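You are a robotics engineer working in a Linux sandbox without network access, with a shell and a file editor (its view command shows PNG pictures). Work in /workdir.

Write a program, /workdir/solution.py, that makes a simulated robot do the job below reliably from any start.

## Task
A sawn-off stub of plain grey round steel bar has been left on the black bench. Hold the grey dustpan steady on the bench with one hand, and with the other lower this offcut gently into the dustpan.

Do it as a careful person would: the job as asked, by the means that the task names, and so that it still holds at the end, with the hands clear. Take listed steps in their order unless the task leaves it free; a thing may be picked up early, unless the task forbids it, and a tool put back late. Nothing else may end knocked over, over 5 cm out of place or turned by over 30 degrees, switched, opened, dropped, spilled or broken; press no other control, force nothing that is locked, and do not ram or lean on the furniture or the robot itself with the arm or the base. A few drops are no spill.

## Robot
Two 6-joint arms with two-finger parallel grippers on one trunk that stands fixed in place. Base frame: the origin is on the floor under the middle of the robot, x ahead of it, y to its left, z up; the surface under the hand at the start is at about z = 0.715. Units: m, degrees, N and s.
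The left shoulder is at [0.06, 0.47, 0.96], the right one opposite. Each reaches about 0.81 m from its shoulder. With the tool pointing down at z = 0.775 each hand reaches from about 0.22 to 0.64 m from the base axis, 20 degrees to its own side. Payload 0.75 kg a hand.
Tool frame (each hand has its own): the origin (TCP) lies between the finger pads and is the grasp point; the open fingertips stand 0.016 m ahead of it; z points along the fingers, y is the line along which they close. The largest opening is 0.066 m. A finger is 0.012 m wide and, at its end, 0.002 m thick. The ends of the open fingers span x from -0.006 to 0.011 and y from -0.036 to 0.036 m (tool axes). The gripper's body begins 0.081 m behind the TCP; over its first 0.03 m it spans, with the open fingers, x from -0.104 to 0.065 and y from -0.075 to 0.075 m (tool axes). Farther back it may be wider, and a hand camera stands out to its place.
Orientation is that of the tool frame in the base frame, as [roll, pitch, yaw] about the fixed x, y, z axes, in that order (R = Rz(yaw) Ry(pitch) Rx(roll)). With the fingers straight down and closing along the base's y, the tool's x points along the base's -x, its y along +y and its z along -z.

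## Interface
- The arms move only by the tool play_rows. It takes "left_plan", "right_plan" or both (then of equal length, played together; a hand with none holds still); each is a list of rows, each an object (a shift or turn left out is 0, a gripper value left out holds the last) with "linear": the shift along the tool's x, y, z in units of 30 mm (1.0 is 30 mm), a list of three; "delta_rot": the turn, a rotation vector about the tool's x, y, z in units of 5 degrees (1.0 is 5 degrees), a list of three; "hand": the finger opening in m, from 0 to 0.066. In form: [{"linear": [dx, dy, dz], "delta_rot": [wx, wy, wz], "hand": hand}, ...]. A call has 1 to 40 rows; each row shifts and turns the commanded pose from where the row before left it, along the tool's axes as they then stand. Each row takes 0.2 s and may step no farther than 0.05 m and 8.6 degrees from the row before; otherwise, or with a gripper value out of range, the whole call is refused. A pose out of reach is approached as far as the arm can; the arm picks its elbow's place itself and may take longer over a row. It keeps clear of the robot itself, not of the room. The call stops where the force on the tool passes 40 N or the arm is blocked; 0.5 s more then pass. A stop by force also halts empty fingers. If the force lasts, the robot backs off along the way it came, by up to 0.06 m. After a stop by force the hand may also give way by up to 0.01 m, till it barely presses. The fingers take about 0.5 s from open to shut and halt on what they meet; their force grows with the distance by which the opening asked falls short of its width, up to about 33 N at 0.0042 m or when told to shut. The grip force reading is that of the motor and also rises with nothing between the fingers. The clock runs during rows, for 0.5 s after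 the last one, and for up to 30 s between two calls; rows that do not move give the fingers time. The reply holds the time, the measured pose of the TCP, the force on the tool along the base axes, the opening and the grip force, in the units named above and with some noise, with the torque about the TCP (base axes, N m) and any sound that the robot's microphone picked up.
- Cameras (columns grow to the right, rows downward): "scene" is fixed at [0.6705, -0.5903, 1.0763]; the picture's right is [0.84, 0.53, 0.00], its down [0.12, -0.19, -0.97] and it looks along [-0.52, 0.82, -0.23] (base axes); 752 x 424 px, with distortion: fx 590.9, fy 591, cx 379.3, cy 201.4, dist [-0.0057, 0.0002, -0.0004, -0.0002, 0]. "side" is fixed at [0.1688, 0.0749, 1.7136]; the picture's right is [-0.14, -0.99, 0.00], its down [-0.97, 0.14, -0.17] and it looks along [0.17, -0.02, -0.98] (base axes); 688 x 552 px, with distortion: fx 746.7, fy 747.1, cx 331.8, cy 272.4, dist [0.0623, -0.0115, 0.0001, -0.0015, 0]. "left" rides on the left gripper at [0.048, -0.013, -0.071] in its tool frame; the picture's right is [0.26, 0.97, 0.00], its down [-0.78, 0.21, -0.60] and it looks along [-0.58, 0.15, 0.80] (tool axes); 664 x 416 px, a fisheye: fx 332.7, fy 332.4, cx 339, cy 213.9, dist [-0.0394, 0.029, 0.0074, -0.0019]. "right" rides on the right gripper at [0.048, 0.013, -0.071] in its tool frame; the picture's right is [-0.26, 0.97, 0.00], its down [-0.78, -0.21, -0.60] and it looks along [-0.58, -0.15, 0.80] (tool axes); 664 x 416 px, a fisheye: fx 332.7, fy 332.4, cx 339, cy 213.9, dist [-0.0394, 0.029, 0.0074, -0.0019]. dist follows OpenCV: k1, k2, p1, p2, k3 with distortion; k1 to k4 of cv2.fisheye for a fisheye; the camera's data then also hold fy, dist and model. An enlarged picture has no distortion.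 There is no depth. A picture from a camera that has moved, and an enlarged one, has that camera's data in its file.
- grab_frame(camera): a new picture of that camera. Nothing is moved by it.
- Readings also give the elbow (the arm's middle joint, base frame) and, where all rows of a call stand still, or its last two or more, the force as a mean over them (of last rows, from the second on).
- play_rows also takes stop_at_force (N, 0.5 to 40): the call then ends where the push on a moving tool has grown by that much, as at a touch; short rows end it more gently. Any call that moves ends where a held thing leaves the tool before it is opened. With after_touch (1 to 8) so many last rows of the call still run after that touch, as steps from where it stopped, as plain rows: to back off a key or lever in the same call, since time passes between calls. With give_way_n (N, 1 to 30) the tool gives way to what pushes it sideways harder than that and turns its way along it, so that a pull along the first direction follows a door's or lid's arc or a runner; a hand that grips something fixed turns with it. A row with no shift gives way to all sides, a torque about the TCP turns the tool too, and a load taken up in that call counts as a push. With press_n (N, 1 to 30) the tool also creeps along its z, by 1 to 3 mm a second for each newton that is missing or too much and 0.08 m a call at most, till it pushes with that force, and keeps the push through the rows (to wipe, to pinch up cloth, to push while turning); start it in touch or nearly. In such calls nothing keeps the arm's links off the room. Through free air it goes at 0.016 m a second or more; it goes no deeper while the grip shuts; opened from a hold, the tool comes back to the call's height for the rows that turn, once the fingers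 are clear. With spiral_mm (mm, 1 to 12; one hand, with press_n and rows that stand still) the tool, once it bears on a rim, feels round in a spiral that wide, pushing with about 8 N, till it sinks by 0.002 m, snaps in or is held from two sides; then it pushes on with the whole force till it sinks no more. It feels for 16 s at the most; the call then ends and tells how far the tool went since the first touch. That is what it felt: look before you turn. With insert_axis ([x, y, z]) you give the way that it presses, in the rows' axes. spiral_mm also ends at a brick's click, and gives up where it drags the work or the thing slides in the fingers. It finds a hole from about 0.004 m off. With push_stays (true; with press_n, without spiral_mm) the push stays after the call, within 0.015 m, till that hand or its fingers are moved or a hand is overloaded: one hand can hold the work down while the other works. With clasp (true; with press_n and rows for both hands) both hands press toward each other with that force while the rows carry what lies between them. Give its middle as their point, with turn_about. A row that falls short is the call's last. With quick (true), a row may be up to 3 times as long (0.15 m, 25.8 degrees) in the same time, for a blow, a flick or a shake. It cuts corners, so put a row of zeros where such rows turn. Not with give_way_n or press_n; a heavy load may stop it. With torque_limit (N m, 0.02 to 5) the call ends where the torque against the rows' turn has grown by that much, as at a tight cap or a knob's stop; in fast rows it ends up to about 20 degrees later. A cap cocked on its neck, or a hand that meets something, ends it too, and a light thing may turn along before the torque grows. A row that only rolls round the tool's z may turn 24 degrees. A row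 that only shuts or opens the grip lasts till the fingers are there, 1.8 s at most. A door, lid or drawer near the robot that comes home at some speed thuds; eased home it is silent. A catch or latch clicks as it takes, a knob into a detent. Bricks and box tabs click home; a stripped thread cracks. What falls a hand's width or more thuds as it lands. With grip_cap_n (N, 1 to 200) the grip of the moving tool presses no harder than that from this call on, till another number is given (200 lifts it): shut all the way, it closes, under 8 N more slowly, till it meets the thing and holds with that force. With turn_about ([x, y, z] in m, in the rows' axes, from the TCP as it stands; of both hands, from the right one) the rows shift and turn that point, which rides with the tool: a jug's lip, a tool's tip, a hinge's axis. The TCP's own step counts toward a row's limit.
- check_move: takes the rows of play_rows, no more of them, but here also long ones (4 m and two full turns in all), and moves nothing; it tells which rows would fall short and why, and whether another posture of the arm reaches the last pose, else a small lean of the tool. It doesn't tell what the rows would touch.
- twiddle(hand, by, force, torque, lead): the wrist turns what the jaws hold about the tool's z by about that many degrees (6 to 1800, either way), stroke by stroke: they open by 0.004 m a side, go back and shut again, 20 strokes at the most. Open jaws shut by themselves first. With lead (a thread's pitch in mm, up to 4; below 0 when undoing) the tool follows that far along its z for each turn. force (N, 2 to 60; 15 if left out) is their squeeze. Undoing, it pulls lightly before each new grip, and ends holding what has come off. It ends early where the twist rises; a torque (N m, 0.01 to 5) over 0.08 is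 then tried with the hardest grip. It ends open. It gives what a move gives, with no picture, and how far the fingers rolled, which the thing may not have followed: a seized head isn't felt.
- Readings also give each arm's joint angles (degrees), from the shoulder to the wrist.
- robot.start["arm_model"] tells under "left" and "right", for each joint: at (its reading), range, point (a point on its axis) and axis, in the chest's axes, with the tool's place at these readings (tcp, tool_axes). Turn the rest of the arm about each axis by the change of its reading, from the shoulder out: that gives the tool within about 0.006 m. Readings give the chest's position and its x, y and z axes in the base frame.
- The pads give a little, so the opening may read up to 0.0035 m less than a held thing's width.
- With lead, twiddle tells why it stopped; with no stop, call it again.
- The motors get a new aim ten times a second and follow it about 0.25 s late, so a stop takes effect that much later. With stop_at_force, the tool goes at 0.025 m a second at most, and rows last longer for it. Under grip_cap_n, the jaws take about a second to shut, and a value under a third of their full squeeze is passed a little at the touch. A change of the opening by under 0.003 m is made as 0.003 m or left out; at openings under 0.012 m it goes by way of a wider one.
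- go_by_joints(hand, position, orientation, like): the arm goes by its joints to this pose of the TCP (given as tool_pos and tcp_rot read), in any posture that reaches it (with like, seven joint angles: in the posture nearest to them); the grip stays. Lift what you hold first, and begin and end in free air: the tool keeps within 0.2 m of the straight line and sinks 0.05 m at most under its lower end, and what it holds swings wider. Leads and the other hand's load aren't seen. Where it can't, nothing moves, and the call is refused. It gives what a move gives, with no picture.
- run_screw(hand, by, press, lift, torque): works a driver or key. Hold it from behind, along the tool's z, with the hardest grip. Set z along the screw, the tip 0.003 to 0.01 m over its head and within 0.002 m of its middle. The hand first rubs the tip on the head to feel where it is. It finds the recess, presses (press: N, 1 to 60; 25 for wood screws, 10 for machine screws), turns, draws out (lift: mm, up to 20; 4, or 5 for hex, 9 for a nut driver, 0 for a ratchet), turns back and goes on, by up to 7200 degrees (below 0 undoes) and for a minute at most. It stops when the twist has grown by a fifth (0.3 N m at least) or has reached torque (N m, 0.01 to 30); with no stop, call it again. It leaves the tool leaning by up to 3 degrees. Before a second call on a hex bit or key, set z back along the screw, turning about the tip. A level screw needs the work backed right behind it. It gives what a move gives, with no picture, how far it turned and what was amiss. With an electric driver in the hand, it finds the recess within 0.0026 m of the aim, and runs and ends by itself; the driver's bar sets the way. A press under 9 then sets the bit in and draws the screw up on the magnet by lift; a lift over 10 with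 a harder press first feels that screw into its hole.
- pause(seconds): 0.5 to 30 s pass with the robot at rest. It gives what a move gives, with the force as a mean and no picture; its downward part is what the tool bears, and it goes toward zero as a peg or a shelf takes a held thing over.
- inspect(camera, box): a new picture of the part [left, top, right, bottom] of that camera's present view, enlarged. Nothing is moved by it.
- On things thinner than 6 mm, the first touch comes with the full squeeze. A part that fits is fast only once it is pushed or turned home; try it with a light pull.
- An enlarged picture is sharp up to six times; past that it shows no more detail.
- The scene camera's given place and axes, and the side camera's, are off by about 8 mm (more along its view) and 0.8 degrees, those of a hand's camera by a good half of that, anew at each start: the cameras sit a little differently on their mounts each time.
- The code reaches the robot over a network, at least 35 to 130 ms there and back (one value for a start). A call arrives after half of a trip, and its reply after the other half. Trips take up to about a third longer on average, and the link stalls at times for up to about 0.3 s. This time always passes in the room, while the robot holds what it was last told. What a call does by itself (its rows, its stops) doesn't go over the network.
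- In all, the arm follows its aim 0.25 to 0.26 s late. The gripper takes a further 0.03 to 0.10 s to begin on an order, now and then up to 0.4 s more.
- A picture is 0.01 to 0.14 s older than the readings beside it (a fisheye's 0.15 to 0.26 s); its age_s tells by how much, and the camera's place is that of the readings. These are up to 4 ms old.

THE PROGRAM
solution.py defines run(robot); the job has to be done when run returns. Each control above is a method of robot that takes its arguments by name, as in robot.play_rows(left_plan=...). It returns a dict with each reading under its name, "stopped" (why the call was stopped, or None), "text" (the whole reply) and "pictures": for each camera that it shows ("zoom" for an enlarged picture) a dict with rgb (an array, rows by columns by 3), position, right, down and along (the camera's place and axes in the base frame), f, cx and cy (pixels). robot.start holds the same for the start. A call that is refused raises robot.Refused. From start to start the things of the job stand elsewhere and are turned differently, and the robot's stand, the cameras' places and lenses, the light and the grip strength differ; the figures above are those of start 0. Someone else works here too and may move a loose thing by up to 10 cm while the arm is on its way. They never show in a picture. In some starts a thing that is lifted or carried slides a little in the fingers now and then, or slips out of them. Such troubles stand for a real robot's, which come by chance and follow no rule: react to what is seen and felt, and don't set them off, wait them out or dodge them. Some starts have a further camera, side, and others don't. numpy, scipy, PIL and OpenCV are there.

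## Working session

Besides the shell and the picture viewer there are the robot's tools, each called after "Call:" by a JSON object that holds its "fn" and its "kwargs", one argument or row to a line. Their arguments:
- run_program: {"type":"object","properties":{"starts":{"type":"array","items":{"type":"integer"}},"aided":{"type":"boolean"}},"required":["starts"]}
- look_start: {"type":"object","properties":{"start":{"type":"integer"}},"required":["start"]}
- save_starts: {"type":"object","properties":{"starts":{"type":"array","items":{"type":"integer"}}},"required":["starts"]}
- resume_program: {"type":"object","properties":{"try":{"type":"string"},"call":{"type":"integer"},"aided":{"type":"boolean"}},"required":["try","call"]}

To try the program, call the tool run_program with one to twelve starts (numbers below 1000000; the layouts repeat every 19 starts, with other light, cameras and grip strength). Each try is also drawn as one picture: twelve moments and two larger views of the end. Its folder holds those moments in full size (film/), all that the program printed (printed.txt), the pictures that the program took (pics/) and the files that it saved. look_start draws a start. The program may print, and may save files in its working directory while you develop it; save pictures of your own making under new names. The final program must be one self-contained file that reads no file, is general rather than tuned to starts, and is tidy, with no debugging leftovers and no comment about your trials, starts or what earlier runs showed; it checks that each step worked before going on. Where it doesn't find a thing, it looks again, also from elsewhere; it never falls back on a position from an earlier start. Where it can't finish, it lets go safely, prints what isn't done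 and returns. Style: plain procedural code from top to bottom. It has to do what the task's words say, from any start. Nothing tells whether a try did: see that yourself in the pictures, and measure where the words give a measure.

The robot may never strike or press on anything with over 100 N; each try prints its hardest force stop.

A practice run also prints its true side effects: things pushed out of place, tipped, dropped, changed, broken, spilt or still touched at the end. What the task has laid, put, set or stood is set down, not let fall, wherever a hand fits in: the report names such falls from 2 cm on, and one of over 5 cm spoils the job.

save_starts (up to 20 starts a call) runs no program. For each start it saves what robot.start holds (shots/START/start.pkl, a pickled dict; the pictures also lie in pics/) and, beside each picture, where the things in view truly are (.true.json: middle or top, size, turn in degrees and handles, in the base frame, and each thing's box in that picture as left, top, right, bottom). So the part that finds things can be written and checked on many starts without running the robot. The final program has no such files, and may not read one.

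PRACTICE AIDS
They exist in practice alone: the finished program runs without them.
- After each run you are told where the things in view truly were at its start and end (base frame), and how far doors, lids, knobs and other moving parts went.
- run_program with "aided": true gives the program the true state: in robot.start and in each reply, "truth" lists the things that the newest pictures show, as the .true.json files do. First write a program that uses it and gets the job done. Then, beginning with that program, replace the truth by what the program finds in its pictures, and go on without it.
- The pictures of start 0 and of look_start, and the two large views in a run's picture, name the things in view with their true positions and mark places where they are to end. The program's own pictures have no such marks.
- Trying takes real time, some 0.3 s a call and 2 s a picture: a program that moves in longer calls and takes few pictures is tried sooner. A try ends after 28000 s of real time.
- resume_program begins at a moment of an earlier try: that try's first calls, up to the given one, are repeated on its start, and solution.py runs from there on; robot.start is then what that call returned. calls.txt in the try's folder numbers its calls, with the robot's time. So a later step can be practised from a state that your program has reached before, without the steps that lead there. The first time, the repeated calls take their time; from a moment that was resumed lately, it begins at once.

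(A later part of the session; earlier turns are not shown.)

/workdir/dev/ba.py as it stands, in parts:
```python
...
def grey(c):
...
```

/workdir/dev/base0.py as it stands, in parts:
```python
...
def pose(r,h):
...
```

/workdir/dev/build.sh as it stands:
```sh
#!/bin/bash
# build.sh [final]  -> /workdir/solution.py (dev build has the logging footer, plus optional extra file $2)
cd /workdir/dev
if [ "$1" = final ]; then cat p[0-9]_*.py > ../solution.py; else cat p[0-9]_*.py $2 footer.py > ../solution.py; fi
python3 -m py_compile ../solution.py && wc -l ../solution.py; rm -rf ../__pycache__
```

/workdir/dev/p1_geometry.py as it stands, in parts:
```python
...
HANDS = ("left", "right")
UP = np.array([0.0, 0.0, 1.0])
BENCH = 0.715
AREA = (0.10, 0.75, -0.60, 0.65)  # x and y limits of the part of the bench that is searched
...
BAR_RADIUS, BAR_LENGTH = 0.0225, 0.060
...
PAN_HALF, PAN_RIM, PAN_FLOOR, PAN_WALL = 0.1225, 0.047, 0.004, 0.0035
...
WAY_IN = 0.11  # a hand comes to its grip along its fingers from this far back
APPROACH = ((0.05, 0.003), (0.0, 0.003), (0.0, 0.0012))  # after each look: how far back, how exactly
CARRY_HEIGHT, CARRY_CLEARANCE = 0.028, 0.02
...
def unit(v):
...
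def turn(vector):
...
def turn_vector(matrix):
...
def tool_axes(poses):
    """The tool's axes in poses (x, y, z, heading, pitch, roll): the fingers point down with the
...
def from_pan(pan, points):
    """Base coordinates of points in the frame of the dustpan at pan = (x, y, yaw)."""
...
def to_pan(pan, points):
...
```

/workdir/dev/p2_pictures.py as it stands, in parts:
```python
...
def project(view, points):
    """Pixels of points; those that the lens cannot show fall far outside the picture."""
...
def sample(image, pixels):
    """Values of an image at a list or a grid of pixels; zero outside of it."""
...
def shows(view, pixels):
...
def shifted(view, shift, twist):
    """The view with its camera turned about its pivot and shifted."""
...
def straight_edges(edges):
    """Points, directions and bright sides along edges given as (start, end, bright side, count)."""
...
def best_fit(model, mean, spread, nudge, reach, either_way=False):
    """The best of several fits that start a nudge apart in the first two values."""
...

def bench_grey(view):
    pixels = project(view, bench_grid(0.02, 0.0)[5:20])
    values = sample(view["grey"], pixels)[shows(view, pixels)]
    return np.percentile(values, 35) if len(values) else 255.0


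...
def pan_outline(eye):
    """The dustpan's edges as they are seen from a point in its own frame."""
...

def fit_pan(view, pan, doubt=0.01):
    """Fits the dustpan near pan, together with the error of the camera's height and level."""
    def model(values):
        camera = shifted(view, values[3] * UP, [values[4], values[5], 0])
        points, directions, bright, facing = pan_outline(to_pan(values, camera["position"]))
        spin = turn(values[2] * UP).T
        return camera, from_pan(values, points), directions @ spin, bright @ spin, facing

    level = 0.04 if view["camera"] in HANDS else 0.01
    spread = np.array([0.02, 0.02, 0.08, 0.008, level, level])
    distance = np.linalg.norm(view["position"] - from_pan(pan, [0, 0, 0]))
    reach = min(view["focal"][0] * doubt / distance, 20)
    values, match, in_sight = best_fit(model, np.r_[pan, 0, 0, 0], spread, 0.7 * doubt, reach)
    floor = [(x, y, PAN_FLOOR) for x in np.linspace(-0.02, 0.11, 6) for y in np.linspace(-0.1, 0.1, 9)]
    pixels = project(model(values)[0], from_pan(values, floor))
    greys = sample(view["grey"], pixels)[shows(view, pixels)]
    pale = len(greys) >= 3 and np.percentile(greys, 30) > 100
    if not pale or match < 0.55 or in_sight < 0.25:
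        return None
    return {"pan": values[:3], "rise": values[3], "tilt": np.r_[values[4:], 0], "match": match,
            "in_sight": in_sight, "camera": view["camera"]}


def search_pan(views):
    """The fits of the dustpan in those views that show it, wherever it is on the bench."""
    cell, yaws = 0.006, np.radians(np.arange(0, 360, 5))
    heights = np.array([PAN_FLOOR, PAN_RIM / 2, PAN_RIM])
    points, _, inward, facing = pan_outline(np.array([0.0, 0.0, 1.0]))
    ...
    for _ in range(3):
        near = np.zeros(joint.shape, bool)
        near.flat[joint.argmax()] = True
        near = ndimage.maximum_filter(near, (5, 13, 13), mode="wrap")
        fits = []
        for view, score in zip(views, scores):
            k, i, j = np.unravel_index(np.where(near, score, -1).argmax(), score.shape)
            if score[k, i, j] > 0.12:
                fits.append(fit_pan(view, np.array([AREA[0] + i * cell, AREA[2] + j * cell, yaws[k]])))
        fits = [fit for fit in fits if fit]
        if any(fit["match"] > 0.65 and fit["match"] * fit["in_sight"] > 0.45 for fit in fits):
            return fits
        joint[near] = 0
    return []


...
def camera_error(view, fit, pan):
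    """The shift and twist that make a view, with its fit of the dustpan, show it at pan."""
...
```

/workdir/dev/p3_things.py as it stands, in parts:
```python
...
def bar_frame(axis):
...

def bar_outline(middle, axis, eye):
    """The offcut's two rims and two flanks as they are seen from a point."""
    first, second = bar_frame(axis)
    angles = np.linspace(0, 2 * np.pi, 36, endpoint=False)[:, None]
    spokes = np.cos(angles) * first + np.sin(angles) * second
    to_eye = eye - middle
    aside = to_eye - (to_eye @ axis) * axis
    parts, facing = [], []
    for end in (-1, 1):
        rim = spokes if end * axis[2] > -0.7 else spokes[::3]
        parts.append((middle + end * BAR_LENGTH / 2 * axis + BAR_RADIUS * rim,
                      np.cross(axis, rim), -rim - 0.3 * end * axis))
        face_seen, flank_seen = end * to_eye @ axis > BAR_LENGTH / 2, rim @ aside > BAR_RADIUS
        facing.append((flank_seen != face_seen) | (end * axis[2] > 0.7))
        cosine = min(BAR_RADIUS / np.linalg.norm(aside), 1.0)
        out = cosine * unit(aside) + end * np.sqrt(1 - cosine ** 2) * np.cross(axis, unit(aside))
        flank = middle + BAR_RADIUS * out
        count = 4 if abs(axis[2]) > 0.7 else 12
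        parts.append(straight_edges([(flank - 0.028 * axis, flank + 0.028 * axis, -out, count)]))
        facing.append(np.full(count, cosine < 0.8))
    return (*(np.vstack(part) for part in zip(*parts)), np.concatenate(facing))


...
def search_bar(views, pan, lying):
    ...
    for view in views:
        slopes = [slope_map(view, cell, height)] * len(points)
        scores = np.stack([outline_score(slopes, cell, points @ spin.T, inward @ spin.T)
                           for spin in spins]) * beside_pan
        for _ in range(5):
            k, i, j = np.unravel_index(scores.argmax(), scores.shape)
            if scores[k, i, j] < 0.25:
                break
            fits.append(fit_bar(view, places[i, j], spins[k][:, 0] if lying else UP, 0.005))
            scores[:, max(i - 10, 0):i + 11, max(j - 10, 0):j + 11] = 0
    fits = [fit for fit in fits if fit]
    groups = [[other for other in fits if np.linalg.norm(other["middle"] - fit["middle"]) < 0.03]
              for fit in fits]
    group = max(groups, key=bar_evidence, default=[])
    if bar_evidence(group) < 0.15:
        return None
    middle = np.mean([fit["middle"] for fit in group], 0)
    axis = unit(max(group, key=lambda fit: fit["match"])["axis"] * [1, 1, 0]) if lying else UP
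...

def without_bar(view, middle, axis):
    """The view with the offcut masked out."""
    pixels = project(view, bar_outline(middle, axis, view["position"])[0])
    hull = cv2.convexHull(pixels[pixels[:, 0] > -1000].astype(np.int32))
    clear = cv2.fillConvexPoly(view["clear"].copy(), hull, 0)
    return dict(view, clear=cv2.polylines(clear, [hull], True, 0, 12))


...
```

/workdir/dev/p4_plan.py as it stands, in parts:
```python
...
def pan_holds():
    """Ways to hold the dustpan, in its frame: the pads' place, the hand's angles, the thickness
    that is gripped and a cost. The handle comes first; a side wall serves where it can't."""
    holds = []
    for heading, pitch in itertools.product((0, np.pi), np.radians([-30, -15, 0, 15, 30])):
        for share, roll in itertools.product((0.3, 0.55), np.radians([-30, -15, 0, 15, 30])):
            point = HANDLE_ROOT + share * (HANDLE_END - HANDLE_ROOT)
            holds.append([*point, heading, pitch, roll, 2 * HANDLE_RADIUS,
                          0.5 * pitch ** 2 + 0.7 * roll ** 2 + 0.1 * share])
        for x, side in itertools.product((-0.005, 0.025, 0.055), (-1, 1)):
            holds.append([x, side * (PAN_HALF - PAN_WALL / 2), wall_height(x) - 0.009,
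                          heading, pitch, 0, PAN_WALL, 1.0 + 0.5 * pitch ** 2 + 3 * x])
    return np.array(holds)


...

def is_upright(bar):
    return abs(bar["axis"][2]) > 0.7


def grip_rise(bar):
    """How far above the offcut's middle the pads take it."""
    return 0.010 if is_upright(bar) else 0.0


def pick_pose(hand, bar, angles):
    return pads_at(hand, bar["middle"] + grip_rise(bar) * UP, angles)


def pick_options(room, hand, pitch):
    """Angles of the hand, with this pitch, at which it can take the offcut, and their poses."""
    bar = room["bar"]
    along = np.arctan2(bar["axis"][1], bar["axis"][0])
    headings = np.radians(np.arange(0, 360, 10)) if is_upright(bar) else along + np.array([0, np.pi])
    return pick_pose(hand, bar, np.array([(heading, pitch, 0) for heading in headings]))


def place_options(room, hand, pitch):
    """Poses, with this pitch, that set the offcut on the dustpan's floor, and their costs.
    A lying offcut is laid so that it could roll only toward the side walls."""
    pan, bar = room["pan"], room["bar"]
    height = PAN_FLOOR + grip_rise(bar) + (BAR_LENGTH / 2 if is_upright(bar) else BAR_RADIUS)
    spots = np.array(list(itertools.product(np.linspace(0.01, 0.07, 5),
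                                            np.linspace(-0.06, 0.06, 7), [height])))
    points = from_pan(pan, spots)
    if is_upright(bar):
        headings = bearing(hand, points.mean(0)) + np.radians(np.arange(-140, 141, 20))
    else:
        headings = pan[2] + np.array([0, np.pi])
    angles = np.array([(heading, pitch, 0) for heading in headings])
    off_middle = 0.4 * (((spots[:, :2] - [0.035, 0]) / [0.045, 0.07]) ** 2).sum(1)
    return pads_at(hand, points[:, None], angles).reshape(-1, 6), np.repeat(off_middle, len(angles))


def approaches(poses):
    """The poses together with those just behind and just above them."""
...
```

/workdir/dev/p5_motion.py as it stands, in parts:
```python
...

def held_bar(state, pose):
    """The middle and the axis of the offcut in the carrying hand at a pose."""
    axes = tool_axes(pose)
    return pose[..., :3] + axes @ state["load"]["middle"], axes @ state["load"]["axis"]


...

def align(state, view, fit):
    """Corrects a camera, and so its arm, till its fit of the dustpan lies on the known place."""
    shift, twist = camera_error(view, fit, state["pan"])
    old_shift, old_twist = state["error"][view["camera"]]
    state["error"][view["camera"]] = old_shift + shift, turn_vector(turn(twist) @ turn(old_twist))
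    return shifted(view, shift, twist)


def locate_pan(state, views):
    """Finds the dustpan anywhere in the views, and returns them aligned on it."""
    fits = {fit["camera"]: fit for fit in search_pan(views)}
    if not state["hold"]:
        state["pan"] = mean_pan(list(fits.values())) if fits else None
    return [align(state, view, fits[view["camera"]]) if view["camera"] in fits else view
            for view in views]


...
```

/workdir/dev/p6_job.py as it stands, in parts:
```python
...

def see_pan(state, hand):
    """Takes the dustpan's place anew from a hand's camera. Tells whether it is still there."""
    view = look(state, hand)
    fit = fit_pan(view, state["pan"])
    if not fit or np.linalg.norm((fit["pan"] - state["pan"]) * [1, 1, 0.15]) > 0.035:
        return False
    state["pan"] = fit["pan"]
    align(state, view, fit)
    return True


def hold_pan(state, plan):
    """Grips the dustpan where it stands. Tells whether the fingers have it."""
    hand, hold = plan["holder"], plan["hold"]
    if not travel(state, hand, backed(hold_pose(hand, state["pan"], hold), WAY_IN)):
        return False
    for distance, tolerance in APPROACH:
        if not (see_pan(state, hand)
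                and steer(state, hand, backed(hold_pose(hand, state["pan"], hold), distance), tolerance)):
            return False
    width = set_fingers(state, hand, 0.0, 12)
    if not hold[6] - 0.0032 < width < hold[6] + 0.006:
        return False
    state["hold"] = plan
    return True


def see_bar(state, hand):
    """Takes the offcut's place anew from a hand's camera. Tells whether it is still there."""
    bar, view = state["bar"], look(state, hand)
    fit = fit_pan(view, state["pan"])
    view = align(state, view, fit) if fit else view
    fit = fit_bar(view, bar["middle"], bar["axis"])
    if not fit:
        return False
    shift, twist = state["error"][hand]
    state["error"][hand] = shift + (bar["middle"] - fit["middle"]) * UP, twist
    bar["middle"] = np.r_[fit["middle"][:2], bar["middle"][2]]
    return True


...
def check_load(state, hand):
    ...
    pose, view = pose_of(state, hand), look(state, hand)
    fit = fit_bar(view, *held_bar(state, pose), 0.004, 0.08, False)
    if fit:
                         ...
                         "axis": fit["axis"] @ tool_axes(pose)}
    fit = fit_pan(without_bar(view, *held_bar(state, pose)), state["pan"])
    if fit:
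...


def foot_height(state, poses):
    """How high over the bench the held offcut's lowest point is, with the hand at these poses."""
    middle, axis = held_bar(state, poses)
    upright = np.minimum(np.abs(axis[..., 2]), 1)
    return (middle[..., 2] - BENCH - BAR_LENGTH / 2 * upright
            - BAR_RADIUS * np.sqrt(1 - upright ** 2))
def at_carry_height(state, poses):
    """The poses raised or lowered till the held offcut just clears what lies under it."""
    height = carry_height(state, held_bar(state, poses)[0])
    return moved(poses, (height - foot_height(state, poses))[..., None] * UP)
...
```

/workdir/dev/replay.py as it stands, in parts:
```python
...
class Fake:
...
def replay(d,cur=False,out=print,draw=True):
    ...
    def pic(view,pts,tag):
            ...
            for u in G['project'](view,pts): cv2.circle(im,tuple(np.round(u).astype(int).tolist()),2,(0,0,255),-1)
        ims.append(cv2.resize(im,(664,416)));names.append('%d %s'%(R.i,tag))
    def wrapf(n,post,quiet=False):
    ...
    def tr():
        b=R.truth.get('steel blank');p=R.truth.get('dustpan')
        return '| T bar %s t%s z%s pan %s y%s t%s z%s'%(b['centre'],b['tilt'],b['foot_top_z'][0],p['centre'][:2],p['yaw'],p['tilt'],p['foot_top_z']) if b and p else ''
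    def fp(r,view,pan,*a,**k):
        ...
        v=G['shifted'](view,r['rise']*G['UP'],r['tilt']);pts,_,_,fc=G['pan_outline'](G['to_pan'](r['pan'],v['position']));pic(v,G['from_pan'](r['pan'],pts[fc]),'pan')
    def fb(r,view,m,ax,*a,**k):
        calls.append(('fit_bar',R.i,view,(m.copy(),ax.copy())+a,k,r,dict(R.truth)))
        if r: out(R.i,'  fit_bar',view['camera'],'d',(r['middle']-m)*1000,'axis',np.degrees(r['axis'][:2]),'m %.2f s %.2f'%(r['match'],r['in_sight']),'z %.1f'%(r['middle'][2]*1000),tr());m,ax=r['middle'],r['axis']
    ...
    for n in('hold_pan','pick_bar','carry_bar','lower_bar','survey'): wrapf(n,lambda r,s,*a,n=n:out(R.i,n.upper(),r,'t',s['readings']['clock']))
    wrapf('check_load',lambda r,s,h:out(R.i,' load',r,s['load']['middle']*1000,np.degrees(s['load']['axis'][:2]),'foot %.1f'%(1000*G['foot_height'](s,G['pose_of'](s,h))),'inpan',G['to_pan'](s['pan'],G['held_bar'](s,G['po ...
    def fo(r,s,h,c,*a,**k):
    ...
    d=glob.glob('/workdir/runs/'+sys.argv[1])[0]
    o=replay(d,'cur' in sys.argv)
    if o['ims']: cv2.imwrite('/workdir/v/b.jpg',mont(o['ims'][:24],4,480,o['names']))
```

```bash
cd /workdir/dev; python3 replay.py 006_start0 | cut -c1-250
```

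```text
0 search_pan 1.1s [('scene', [350.0, 194.0, 316.0], 0.77, 1.0), ('right', [356.0, 182.0, 317.0], 0.89, 0.4), ('left', [352.0, 188.0, 316.0], 0.96, 0.43), ('side', [353.0, 180.0, 317.0], 0.94, 1.0)]
1 travel left True [ 290.   240.  1040.   -28.6   20.1    0. ] maxcost 0.0 0.3s err [-1.5 -2.8  1.4 -1.1  1.   0.7]
2 travel right True [ 290.  -240.  1040.    28.6   20.1   -0. ] maxcost 0.1 0.3s err [-4.5  3.2 -0.5 -0.9 -1.5 -0.1]
6 search_pan 1.1s [('scene', [351.0, 185.0, 317.0], 0.78, 1.0), ('right', [354.0, 186.0, 316.0], 0.86, 0.74), ('left', [352.0, 182.0, 317.0], 0.95, 0.58), ('side', [355.0, 184.0, 317.0], 0.97, 0.73)]
6 mount 0.0s [-1.7  0.6  3.8  0.   0.  -0. ]
6 mount 0.0s [ 2.8 -2.1 -1.6 -0.2  0.2  0.3]
7 travel left True [ 250.   200.  1020.     0.    -9.7    0. ] maxcost 0.0 0.3s err [-0.1 -0.1 -1.8 -1.6  1.3  0.5]
8 travel right True [ 250.  -200.  1020.     0.    -9.7   -0. ] maxcost 0.0 0.3s err [-2.5  1.7 -0.3 -1.4 -1.1  0.3]
12 search_pan 1.1s [('scene', [353.0, 185.0, 317.0], 0.77, 1.0), ('right', [351.0, 181.0, 317.0], 0.89, 0.32), ('left', [356.0, 184.0, 317.0], 0.95, 0.84), ('side', [352.0, 183.0, 317.0], 0.96, 0.53)]
12 search_bar 1.1s (False,) (array([343.5, -86.8, 745. ]), array([0., 0., 1.]), np.float64(1.01)) | T bar [0.346, -0.089, 0.745] t0 z0.715 pan [0.353, 0.185] y-43.0 t0 z[0.715, 0.779]
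12 SURVEY True t 17.4
12 plan 2.5s cost 0.97 right hold [-83.    0.   45.1   0.   15.  -30. ] pick [90. 32.  0.] spot [ 40. -40.  44.] 63
13 travel left True [313.2 299.6 857.2 -43.5  15.  -30. ] maxcost 0.0 0.3s err [-1.9 -0.   2.8 -1.4  1.4  0.3]
14   fit_pan left d [-8.2  0.6 -1.4] rise 0.4 tilt [-0.  -1.2] m 0.85 s 0.75 | T bar [0.346, -0.089, 0.745] t0 z0.715 pan [0.353, 0.185] y-43.0 t0 z[0.715, 0.779]
16  steer left True [298.4 269.6 807.  -44.8  15.  -30. ] miss [ 0.   0.3  0.6 -0.1 -0.1  0.4]
17   fit_pan left d [-0.6 -0.2 -0.3] rise -0.6 tilt [0.1 0. ] m 0.79 s 0.68 | T bar [0.346, -0.089, 0.745] t0 z0.715 pan [0.353, 0.185] y-43.0 t0 z[0.715, 0.779]
19  steer left True [290.2 243.4 765.2 -45.1  15.  -30. ] miss [ 0.6 -0.   0.1  0.4 -0.3 -0.1]
20   fit_pan left d [-0.6  1.1  0.2] rise -1.5 tilt [-0.   0.1] m 0.73 s 0.52 | T bar [0.346, -0.089, 0.745] t0 z0.715 pan [0.353, 0.185] y-43.0 t0 z[0.715, 0.779]
27  steer left True [289.4 244.4 765.2 -45.   15.  -30. ] miss [-0.8  0.  -0.9 -0.  -0.3 -0.2]
28 fingers left (0.0, 12) 0.0295 9.9
28 HOLD_PAN False t 46.6
28 PRINT hold failed
29 fingers left (0.066,) 0.066 0.0
31 travel left True [ 250.   200.  1020.     0.    -9.7    0. ] maxcost 0.0 0.3s err [-1.9 -0.   1.1 -1.3  0.3  0.3]
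32 travel right True [ 250.  -200.  1020.     0.    -9.7   -0. ] maxcost 0.0 0.3s err [ 0.2  5.  -1.5 -1.6 -1.8  0.4]
36 search_pan 1.2s [('scene', [353.0, 183.0, 316.0], 0.77, 1.0), ('right', [355.0, 182.0, 317.0], 0.89, 0.33), ('left', [354.0, 183.0, 317.0], 0.95, 0.84), ('side', [352.0, 183.0, 317.0], 0.96, 0.54)]
36 search_bar 1.2s (False,) (array([343.5, -86.9, 745. ]), array([0., 0., 1.]), np.float64(1.05)) | T bar [0.346, -0.089, 0.745] t0 z0.715 pan [0.352, 0.184] y-43.0 t0 z[0.715, 0.779]
36 SURVEY True t 57.8
36 plan 2.7s cost 0.96 right hold [-83.    0.   45.1   0.   15.  -30. ] pick [90. 32.  0.] spot [ 40. -40.  44.] 63
37 travel left True [312.8 298.4 857.2 -43.5  15.  -30. ] maxcost 0.0 0.3s err [-2.2 -0.1  2.6 -1.4  1.3  0.4]
38   fit_pan left d [-8.4  0.4 -1.3] rise 0.9 tilt [-0.  -1.2] m 0.85 s 0.73 | T bar [0.346, -0.089, 0.745] t0 z0.715 pan [0.352, 0.184] y-43.0 t0 z[0.715, 0.779]
39  steer left True [297.7 268.3 807.  -44.8  15.  -30. ] miss [-0.1 -1.1 -1.4 -0.1  0.1  0.5]
40   fit_pan left d [-0.5 -0.2 -0.3] rise -0.9 tilt [0.1 0. ] m 0.78 s 0.67 | T bar [0.346, -0.089, 0.745] t0 z0.715 pan [0.352, 0.184] y-43.0 t0 z[0.715, 0.779]
42  steer left True [289.7 242.2 765.2 -45.1  15.  -30. ] miss [ 0.1  0.2  1.4 -0.1  0.1  0.1]
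43   fit_pan left d [-0.8  1.2  0.2] rise -1.0 tilt [-0.   0.1] m 0.73 s 0.53 | T bar [0.346, -0.089, 0.745] t0 z0.715 pan [0.352, 0.184] y-43.0 t0 z[0.715, 0.779]
47  steer left True [288.7 243.2 765.2 -44.9  15.  -30. ] miss [ 0.5 -0.8 -0.6 -0.3  0.3  0. ]
48 fingers left (0.0, 12) 0.0288 9.9
48 HOLD_PAN True t 83.0
49 travel right True [ 343.5 -144.5  854.6   90.    32.     0. ] maxcost 0.0 0.3s err [-4.   6.6 -2.  -1.7 -2.2 -0. ]
50   fit_pan right d [17.7  4.2  0. ] rise -0.6 tilt [-0.4  1. ] m 0.80 s 0.69 | T bar [0.346, -0.089, 0.745] t0 z0.715 pan [0.352, 0.184] y-43.0 t0 z[0.715, 0.779]
50   fit_bar right d [-14.2   2.5  -1.9] axis [-0.4 -0.4] m 0.82 s 1.00 z 743.1 | T bar [0.346, -0.089, 0.745] t0 z0.715 pan [0.352, 0.184] y-43.0 t0 z[0.715, 0.779]
51  steer right True [ 329.3 -110.1  803.8   90.    32.     0. ] miss [-0.3  1.7 -1.3 -0.1  0.2 -0.2]
52   fit_pan right d [ 0.8  1.2 -0.5] rise 0.3 tilt [-0.3 -0.2] m 0.63 s 0.68 | T bar [0.346, -0.089, 0.745] t0 z0.715 pan [0.352, 0.184] y-43.0 t0 z[0.715, 0.78]
52   fit_bar right d [ 1.2 -1.8  0.9] axis [-0.4 -0. ] m 0.72 s 1.00 z 745.9 | T bar [0.346, -0.089, 0.745] t0 z0.715 pan [0.352, 0.184] y-43.0 t0 z[0.715, 0.78]
53  steer right True [330.6 -85.5 761.4  90.   32.    0. ] miss [-0.9 -0.7 -0.9  0.3 -0.2  0. ]
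54   fit_pan right None
54   fit_bar right None | T bar [0.346, -0.089, 0.745] t0 z0.715 pan [0.352, 0.184] y-43.0 t0 z[0.715, 0.78]
54 PICK_BAR False t 94.7
55 PRINT carry failed
56 fingers left (0.066,) 0.066 0.0
58 travel left True [ 250.   200.  1020.     0.    -9.7    0. ] maxcost 0.0 0.3s err [-2.2 -0.1  1.6 -1.3  0.2  0.3]
59 travel right True [ 250.  -200.  1020.     0.    -9.7   -0. ] maxcost 0.1 0.3s err [-19.9   1.1  -1.3  -2.5  -1.4   0.5]
63 PRINT Not done: it failed several times over
```

View /workdir/v/b.jpg

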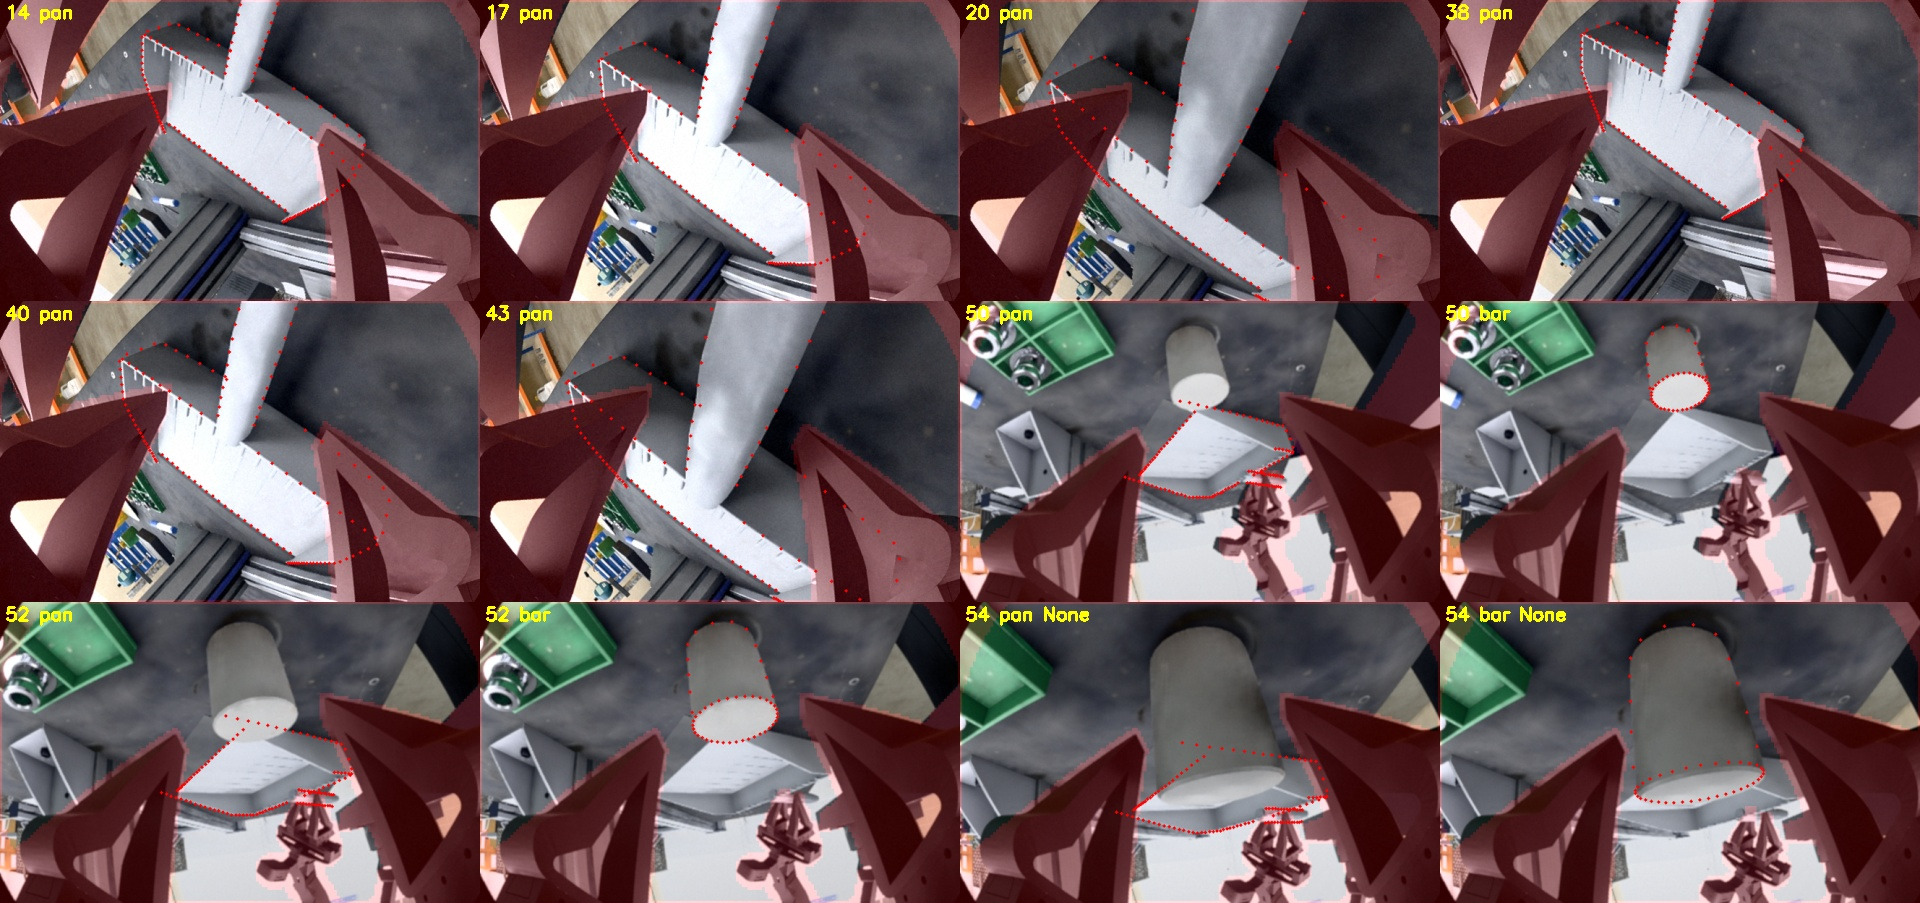

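```bash
cd /workdir/dev; python3 replay.py 006_start1 | cut -c1-230 | head -32
```

```text
0 search_pan 1.1s [('right', [355.0, 105.0, 72.0], 0.87, 0.53), ('left', [362.0, 113.0, 73.0], 0.96, 0.38), ('side', [351.0, 109.0, 73.0], 0.96, 1.0)]
1 travel left True [ 290.   240.  1040.   -28.6   20.1    0. ] maxcost 0.0 0.3s err [-8.2 -4.2  0.  -1.2  0.8 -0.3]
2 travel right True [ 290.  -240.  1040.    28.6   20.1   -0. ] maxcost 0.0 0.3s err [-1.   3.5  0.8 -0.1 -2.1  0.3]
6 search_pan 1.1s [('right', [354.0, 109.0, 72.0], 0.88, 0.78), ('left', [348.0, 104.0, 73.0], 0.9, 0.66), ('side', [352.0, 109.0, 73.0], 0.96, 0.62)]
6 mount 0.0s [-1.8  3.8  3.2  0.1  0.2 -0.2]
6 mount 0.0s [-1.4 -3.6  2.1 -0.2  0.1  0.4]
7 travel left True [ 250.   200.  1020.     0.    -9.7    0. ] maxcost 0.0 0.3s err [-4.2 -1.  -5.5 -0.6  1.5 -0.3]
8 travel right True [ 250.  -200.  1020.     0.    -9.7   -0. ] maxcost 0.0 0.2s err [-0.6  1.6  2.5  0.2 -2.4  0.7]
12 search_pan 1.1s [('right', [353.0, 106.0, 73.0], 0.9, 0.48), ('left', [354.0, 112.0, 73.0], 0.94, 0.75), ('side', [351.0, 106.0, 73.0], 0.94, 0.38)]
12 search_bar 1.2s (False,) (array([ 275.9, -167.3,  745. ]), array([0., 0., 1.]), np.float64(1.28)) | T bar [0.276, -0.168, 0.745] t0 z0.715 pan [0.355, 0.111] y72.0 t0 z[0.715, 0.779]
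12 SURVEY True t 17.5
12 plan 2.9s cost 2.37 right hold [ 55.  120.8  24.1   0.  -30.    0. ] pick [100.  32.   0.] spot [ 10. -20.  44.] 64
13 travel left True [272.5 256.3 836.6  72.7 -30.    0. ] maxcost 0.1 0.3s err [-4.3 -2.6  0.6 -1.3  1.9 -0.7]
14   fit_pan left d [-10.   -2.5  -1.6] rise 4.3 tilt [-0.4 -1.8] m 0.97 s 0.28 | T bar [0.276, -0.168, 0.745] t0 z0.715 pan [0.355, 0.111] y72.0 t0 z[0.715, 0.779]
16  steer left True [256.8 227.5 784.7  71.1 -30.    0. ] miss [-0.5 -0.5  0.9 -0.1 -0.1  0.1]
17   fit_pan left None
17 HOLD_PAN False t 31.5
17 PRINT hold failed
19 travel left True [ 250.   200.  1020.     0.    -9.7    0. ] maxcost 0.0 0.3s err [-4.3 -2.6  4.9 -1.6  0.2 -0.7]
20 travel right True [ 250.  -200.  1020.     0.    -9.7   -0. ] maxcost 0.0 0.3s err [-0.2  4.9  0.8 -0.2 -2.4  0.8]
24 search_pan 1.1s [('right', [354.0, 109.0, 73.0], 0.88, 0.45), ('left', [353.0, 109.0, 73.0], 0.94, 0.69), ('side', [353.0, 109.0, 73.0], 0.94, 0.37)]
24 search_bar 1.2s (False,) (array([ 275.3, -167.1,  745. ]), array([0., 0., 1.]), np.float64(1.16)) | T bar [0.276, -0.168, 0.745] t0 z0.715 pan [0.355, 0.111] y72.0 t0 z[0.715, 0.779]
24 SURVEY True t 40.7
24 plan 2.7s cost 2.36 right hold [ 55.  120.8  24.1   0.  -30.    0. ] pick [100.  32.   0.] spot [ 10. -20.  44.] 64
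25 travel left True [272.4 255.5 836.6  72.7 -30.    0. ] maxcost 0.1 0.3s err [-4.2 -2.7  1.3 -1.5  2.1 -0.6]
26   fit_pan left d [-9.8 -1.5 -1.4] rise 4.4 tilt [-0.1 -1.8] m 0.97 s 0.30 | T bar [0.276, -0.168, 0.745] t0 z0.715 pan [0.355, 0.111] y72.0 t0 z[0.715, 0.779]
28  steer left True [256.6 227.5 784.7  71.2 -30.    0. ] miss [ 1.7 -1.3  1.5 -0.  -0.1 -0.2]
29   fit_pan left None
29 HOLD_PAN False t 55.0
29 PRINT hold failed
31 travel left True [ 250.   200.  1020.     0.    -9.7    0. ] maxcost 0.0 0.2s err [-4.2 -2.7  5.7 -1.6  0.3 -0.6]
32 travel right True [ 250.  -200.  1020.     0.    -9.7   -0. ] maxcost 0.0 0.3s err [-0.6  4.9  1.3 -0.3 -2.4  0.8]
```

View /workdir/v/b.jpg

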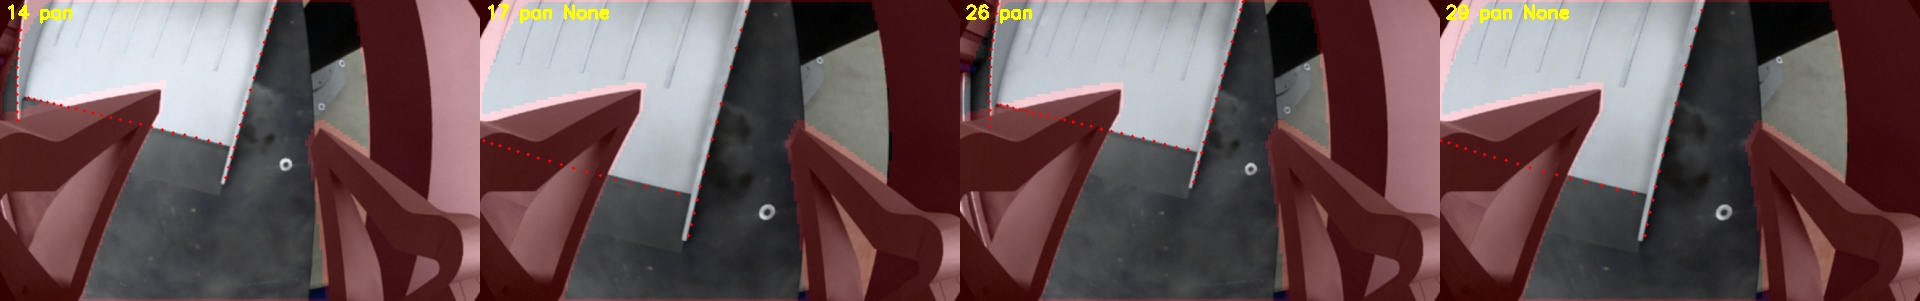

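```bash
cd /workdir/dev; cat > ed.py <<'EOF'
def sub(f,*pairs):
    s=open(f).read()
    for a,b in zip(pairs[::2],pairs[1::2]):
        assert s.count(a)==1,(f,s.count(a),a[:60]); s=s.replace(a,b)
    open(f,'w').write(s)
def setfn(f,name,text):
    import re
    s=open(f).read();m=re.search(r'^def %s\(.*?(?=^def |^# -----|\Z)'%name,s,re.S|re.M);assert m,(f,name)
    s=s[:m.start()]+(text.strip('\n')+'\n\n\n' if text.strip() else '')+s[m.end():];open(f,'w').write(s)
EOF
python3 - <<'EOF'
from ed import *
setfn('p2_pictures.py','fit_pan','''
def fit_pan(view, pan, doubt=0.01):
    """Fits the dustpan near pan, together with the error of the camera's height and level."""
    def model(values):
        camera = shifted(view, values[3] * UP, [values[4], values[5], 0])
        points, directions, bright, facing = pan_outline(to_pan(values, camera["position"]))
        spin = turn(values[2] * UP).T
        return camera, from_pan(values, points), directions @ spin, bright @ spin, facing

    level = 4 if view["camera"] in HANDS else 1
    spread = doubt * np.array([2, 2, 8, 0.8, level, level])
    distance = np.linalg.norm(view["position"] - from_pan(pan, [0, 0, 0]))
    reach = min(view["focal"][0] * doubt / distance, 20)
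    values, match, in_sight = best_fit(model, np.r_[pan, 0, 0, 0], spread, 0.7 * doubt, reach)
    if match < 0.55 or in_sight < 0.07:
        return None
    return {"pan": values[:3], "rise": values[3], "tilt": np.r_[values[4:], 0], "match": match,
            "in_sight": in_sight, "camera": view["camera"]}


def looks_like_pan(view, fit):
    """Whether a good part of a fitted outline is in sight, with a pale floor inside it."""
    floor = list(itertools.product(np.linspace(-0.02, 0.11, 6), np.linspace(-0.1, 0.1, 9), [PAN_FLOOR]))
    pixels = project(shifted(view, fit["rise"] * UP, fit["tilt"]), from_pan(fit["pan"], floor))
    greys = sample(view["grey"], pixels)[shows(view, pixels)]
    return fit["in_sight"] > 0.25 and len(greys) >= 3 and np.percentile(greys, 30) > 100
''')
sub('p2_pictures.py','''                fits.append(fit_pan(view, np.array([AREA[0] + i * cell, AREA[2] + j * cell, yaws[k]])))
        fits = [fit for fit in fits if fit]
''','''                fit = fit_pan(view, np.array([AREA[0] + i * cell, AREA[2] + j * cell, yaws[k]]))
                if fit and looks_like_pan(view, fit):
                    fits.append(fit)
''')
setfn('p2_pictures.py','bench_grey','')
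setfn('p3_things.py','bar_outline','''
def bar_outline(middle, axis, eye, end_on=False):
    """The offcut's two rims and two flanks as they are seen from a point. Where it is seen
    nearly end on, the upper rim has most of the points."""
    first, second = bar_frame(axis)
    angles = np.linspace(0, 2 * np.pi, 36, endpoint=False)[:, None]
    spokes = np.cos(angles) * first + np.sin(angles) * second
    to_eye = eye - middle
    aside = to_eye - (to_eye @ axis) * axis
    parts, facing = [], []
    for end in (-1, 1):
        rim = spokes[::3] if end_on and end * axis[2] < 0 else spokes
        parts.append((middle + end * BAR_LENGTH / 2 * axis + BAR_RADIUS * rim,
                      np.cross(axis, rim), -rim - 0.3 * end * axis))
        face_seen, flank_seen = end * to_eye @ axis > BAR_LENGTH / 2, rim @ aside > BAR_RADIUS
        facing.append((flank_seen != face_seen) | (end * axis[2] > 0.7) & face_seen)
        cosine = min(BAR_RADIUS / np.linalg.norm(aside), 1.0)
        out = cosine * unit(aside) + end * np.sqrt(1 - cosine ** 2) * np.cross(axis, unit(aside))
        flank = middle + BAR_RADIUS * out
        count = 4 if end_on else 12
        parts.append(straight_edges([(flank - 0.028 * axis, flank + 0.028 * axis, -out, count)]))
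        facing.append(np.full(count, cosine < 0.8))
    return (*(np.vstack(part) for part in zip(*parts)), np.concatenate(facing))
''')
setfn('p3_things.py','fit_bar','''
def is_upright(bar):
    return abs(bar["axis"][2]) > 0.7


def fit_bar(view, bar, doubt, slant=0.025, either_way=True):
    """Fits the offcut near a pose. Unless either_way, it has to be paler than its surroundings."""
    def model(values):
        axis = unit(bar["axis"] + values[3:] @ frame)
        return (view, *bar_outline(values[:3], axis, view["position"], end_on))

    frame, to_eye = np.array(bar_frame(bar["axis"])), view["position"] - bar["middle"]
    end_on = is_upright(bar) and (not either_way or unit(to_eye)[2] > 0.75)
    spread = np.array([0.015, 0.015, 0.007, slant if is_upright(bar) else 0.2, slant])
    reach = min(view["focal"][0] * doubt / np.linalg.norm(to_eye), 20)
    values, match, in_sight = best_fit(model, np.r_[bar["middle"], 0, 0], spread, 0.7 * doubt,
                                       reach, either_way)
    if match < 0.45 or in_sight < 0.4:
        return None
    return {"middle": values[:3], "axis": unit(bar["axis"] + values[3:] @ frame), "match": match,
            "in_sight": in_sight}


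def looks_like_bar(view, fit):
    """Whether a fitted outline matches well and the top inside it is a plain, pale grey."""
    frame = np.array(bar_frame(fit["axis"]))
    lattice = np.array(list(itertools.product(np.linspace(-1, 1, 7), repeat=2)))
    if is_upright(fit):
        top = BAR_LENGTH / 2 * fit["axis"] + 0.012 * lattice @ frame
    else:
        top = BAR_RADIUS * UP + (lattice * [0.022, 0.004]) @ [fit["axis"], frame[0]]
    pixels = project(view, fit["middle"] + top)
    pixels = pixels[shows(view, pixels)]
    if fit["match"] < 0.55 or len(pixels) < 10:
        return False
    dark, typical, light = np.percentile(sample(view["grey"], pixels), [8, 50, 92])
    plain = light - dark < (0.25 if is_upright(fit) else 0.45) * typical
    return plain and typical > 75 and np.ptp(sample(view["rgb"], pixels).mean(0)) < 0.3 * typical
''')
setfn('p3_things.py','without_bar','''
def without_bar(view, bar):
    """The view with the offcut masked out."""
    pixels = project(view, bar_outline(bar["middle"], bar["axis"], view["position"])[0])
    pixels = pixels[pixels[:, 0] > -1000].astype(np.int32)
    if len(pixels) < 3:
        return view
    clear = cv2.fillConvexPoly(view["clear"].copy(), cv2.convexHull(pixels), 0)
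    return dict(view, clear=cv2.polylines(clear, [cv2.convexHull(pixels)], True, 0, 12))
''')
sub('p3_things.py','''            fits.append(fit_bar(view, places[i, j], spins[k][:, 0] if lying else UP, 0.005))
''','''            guess = {"middle": places[i, j], "axis": spins[k][:, 0] if lying else UP}
            fit = fit_bar(view, guess, 0.005, either_way=False)
            if fit and looks_like_bar(view, fit):
                fits.append(fit)
''','''    fits = [fit for fit in fits if fit]
''','')
setfn('p4_plan.py','is_upright','')
sub('p4_plan.py','0.7 * roll ** 2','2 * roll ** 2')
setfn('p5_motion.py','held_bar','''
def held_bar(state, poses):
    """The middle and the axis of the offcut in the carrying hand at these poses."""
    axes = tool_axes(poses)
    return {"middle": poses[..., :3] + axes @ state["load"]["middle"],
            "axis": axes @ state["load"]["axis"]}
''')
setfn('p5_motion.py','align','''
def align(state, view, fit, pan):
    """Corrects a camera, and so its arm, till its fit of the dustpan lies level and at pan."""
    shift, twist = camera_error(view, fit, pan)
    old_shift, old_twist = state["error"][view["camera"]]
    state["error"][view["camera"]] = old_shift + shift, turn_vector(turn(twist) @ turn(old_twist))
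    return shifted(view, shift, twist)
''')
sub('p5_motion.py','''    return [align(state, view, fits[view["camera"]]) if view["camera"] in fits else view
            for view in views]''','''    return [align(state, view, fits[view["camera"]], state["pan"]) if view["camera"] in fits
            else view for view in views]''')
sub('p1_geometry.py','APPROACH = ((0.05, 0.003), (0.0, 0.003), (0.0, 0.0012))  # after each look: how far back, how exactly','''# For each look on the way in: the doubt before it, and how far back and how exactly to go next.
APPROACH = ((0.012, 0.05, 0.003), (0.005, 0.0, 0.003), (0.003, 0.0, 0.0015))''')
sub('p6_job.py','def see_pan(state, hand):','def see_pan(state, hand, doubt):',
'''    fit = fit_pan(view, state["pan"])
    if not fit or''','''    fit = fit_pan(view, state["pan"], doubt)
    if not fit or''',
'''    align(state, view, fit)
    return True


def hold_pan''','''    align(state, view, fit, fit["pan"])
    return True


def hold_pan''',
'''    for distance, tolerance in APPROACH:
        if not (see_pan(state, hand)''','''    for doubt, distance, tolerance in APPROACH:
        if not (see_pan(state, hand, doubt)''',
'hold[6] + 0.006','1.3 * hold[6] + 0.004',
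'def see_bar(state, hand):','def see_bar(state, hand, doubt):',
'''    fit = fit_pan(view, state["pan"])
    view = align(state, view, fit) if fit else view
    fit = fit_bar(view, bar["middle"], bar["axis"])''','''    fit = fit_pan(without_bar(view, bar), state["pan"])
    if fit and fit["match"] * fit["in_sight"] > 0.3:
        view = align(state, view, fit, fit["pan"])
    fit = fit_bar(view, bar, doubt)''',
'''    for distance, tolerance in APPROACH:
        if not (see_bar(state, hand)''','''    for doubt, distance, tolerance in APPROACH:
        if not (see_bar(state, hand, doubt)''',
'fit_bar(view, *held_bar(state, pose), 0.004, 0.08, False)','fit_bar(view, held_bar(state, pose), 0.004, 0.08)',
'without_bar(view, *held_bar(state, pose))','without_bar(view, held_bar(state, pose))',
'''    if fit:
        align(state, view, fit)''','''    if fit and fit["match"] * fit["in_sight"] > 0.15:
        align(state, view, fit, state["pan"])''',
'''    middle, axis = held_bar(state, poses)
    upright = np.minimum(np.abs(axis[..., 2]), 1)
    return (middle[..., 2] - BENCH''','''    bar = held_bar(state, poses)
    upright = np.minimum(np.abs(bar["axis"][..., 2]), 1)
    return (bar["middle"][..., 2] - BENCH''',
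'held_bar(state, poses)[0]','held_bar(state, poses)["middle"]')
sub('replay.py','''    def fb(r,view,m,ax,*a,**k):
        calls.append(('fit_bar',R.i,view,(m.copy(),ax.copy())+a''','''    def fb(r,view,bar,*a,**k):
        m,ax=bar['middle'],bar['axis']
        calls.append(('fit_bar',R.i,view,(dict(bar),)+a''',"G['pose_of'](s,h))[0])","G['pose_of'](s,h))['middle'])",
"    o=replay(d,'cur' in sys.argv)","    lo=int(os.environ.get('LO',0));hi=int(os.environ.get('HI',9999))\n    o=replay(d,'cur' in sys.argv,lambda *a:print(*a) if not isinstance(a[0],int) or lo<=a[0]<=hi else 0)\n    keep=[k for k,n in enumerate(o['names']) if lo<=int(n.split()[0])<=hi];o['ims']=[o['ims'][k] for k in keep];o['names']=[o['names'][k] for k in keep]",
"'| T bar %s t%s z%s pan %s y%s t%s z%s'%(b['centre'],b['tilt'],b['foot_top_z'][0],p['centre'][:2],p['yaw'],p['tilt'],p['foot_top_z'])","'| T bar %d,%d t%s z%d pan %d,%d y%d t%s z%d,%d'%(*np.round(np.array(b['centre'][:2])*1000),b['tilt'],round(b['foot_top_z'][0]*1000-715),*np.round(np.array(p['centre'][:2])*1000),p['yaw'],p['tilt'],*np.round(np.array(p['foot_top_z'])*1000-715))",
"        ims.append(cv2.resize(im,(664,416)));names.append('%d %s'%(R.i,tag))","        if names and names[-1].split()[0]==str(R.i): old=ims.pop();im[(old==(0,0,255)).all(-1)]=(0,255,0);tag=names.pop().split(' ',1)[1]+' '+tag\n        ims.append(cv2.resize(im,(664,416)));names.append('%d %s'%(R.i,tag))")
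EOF
./build.sh; python3 dry.py 1 2>&1 | tail -2
```

```text
1207 ../solution.py
play [('right_plan', 5)] [ 257.3  205.6 1015.7] [ 249.5 -203.1 1022.1]
Not done: it failed several times over
```

Call:
{"fn": "run_program", "kwargs": {
  "starts": [0,1,7],
  "aided": true
}}

```text
start 0: the program ran to its end; ended at 112 s after 70 calls; force stops 0; side effects: none; picture: runs/007_start0/film.png
truly, at the start (base frame, m): dustpan middle [0.353, 0.185, 0.747], turned -43.0 degrees; steel blank middle [0.346, -0.089, 0.745], turned -3.0 degrees; flanged bushing middle [0.484, -0.144, 0.732], turned -90.0 degrees; flanged bushing middle [0.484, -0.195, 0.732], turned -50.0 degrees; pocket tray middle [0.459, -0.22, 0.723], turned -90.0 degrees; flanged bushing middle [0.484, -0.245, 0.732], turned -10.0 degrees; marker pen middle [0.589, -0.21, 0.724], turned -82.0 degrees; hex key middle [0.649, -0.23, 0.717], turned -102.0 degrees
truly, at the end (base frame, m): dustpan middle [0.352, 0.184, 0.747], turned -43.0 degrees; steel blank middle [0.368, 0.121, 0.749], turned -29.0 degrees; pocket tray middle [0.459, -0.22, 0.723], turned -90.0 degrees; flanged bushing middle [0.484, -0.195, 0.732], turned -50.0 degrees; flanged bushing middle [0.484, -0.245, 0.732], turned -10.0 degrees; flanged bushing middle [0.484, -0.144, 0.732], turned -90.0 degrees; marker pen middle [0.589, -0.21, 0.724], turned -82.0 degrees
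truly, parts that move: bench scale tare button slides from 0 (shut) to 2 (open) mm: -0 at the start, -0 to -0 on the way, -0 at the end
Done.

start 1: the program ran to its end; ended at 117 s after 67 calls; force stops 0; side effects: none; picture: runs/007_start1/film.png
truly, at the start (base frame, m): dustpan middle [0.355, 0.111, 0.747], turned 72.0 degrees; steel blank middle [0.276, -0.168, 0.745], turned 171.0 degrees; flanged bushing middle [0.545, -0.133, 0.732], turned -90.0 degrees; flanged bushing middle [0.545, -0.184, 0.732], turned -50.0 degrees; pocket tray middle [0.52, -0.209, 0.723], turned -90.0 degrees; flanged bushing middle [0.545, -0.234, 0.732], turned -10.0 degrees
truly, at the end (base frame, m): dustpan middle [0.355, 0.111, 0.747], turned 72.0 degrees; steel blank middle [0.378, 0.117, 0.748], turned 140.0 degrees; pocket tray middle [0.52, -0.209, 0.723], turned -90.0 degrees; flanged bushing middle [0.545, -0.184, 0.732], turned -50.0 degrees; flanged bushing middle [0.545, -0.234, 0.732], turned -10.0 degrees; flanged bushing middle [0.545, -0.133, 0.732], turned -90.0 degrees
truly, parts that move: bench scale tare button slides from 0 (shut) to 2 (open) mm: -0 at the start, -0 to -0 on the way, -0 at the end
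Done.

start 7: the program ran to its end; ended at 135 s after 81 calls; force stops 0; side effects: none; picture: runs/007_start7/film.png
truly, at the start (base frame, m): dustpan middle [0.374, 0.157, 0.747], turned -84.0 degrees; steel blank middle [0.339, -0.281, 0.745], turned 60.0 degrees; flanged bushing middle [0.53, -0.144, 0.732], turned -90.0 degrees; flanged bushing middle [0.53, -0.195, 0.732], turned -50.0 degrees; pocket tray middle [0.505, -0.22, 0.723], turned -90.0 degrees; flanged bushing middle [0.53, -0.245, 0.732], turned -10.0 degrees
truly, at the end (base frame, m): dustpan middle [0.377, 0.156, 0.747], turned -85.0 degrees; steel blank middle [0.344, 0.1, 0.749], turned 6.0 degrees; pocket tray middle [0.505, -0.22, 0.723], turned -90.0 degrees; flanged bushing middle [0.53, -0.195, 0.732], turned -50.0 degrees; flanged bushing middle [0.53, -0.245, 0.732], turned -10.0 degrees; flanged bushing middle [0.53, -0.144, 0.732], turned -90.0 degrees
truly, parts that move: bench scale tare button slides from 0 (shut) to 2 (open) mm: -0 at the start, -0 to -0 on the way, -0 at the end; gauge lifting lever turns from 0 (shut) to 60 (open) degrees: 0 at the start, 0 to 0 on the way, 0 at the end; gauge power button slides from 0 (shut) to 3 (open) mm: -0 at the start, -0 to -0 on the way, -0 at the end
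carry failed
Done.
```

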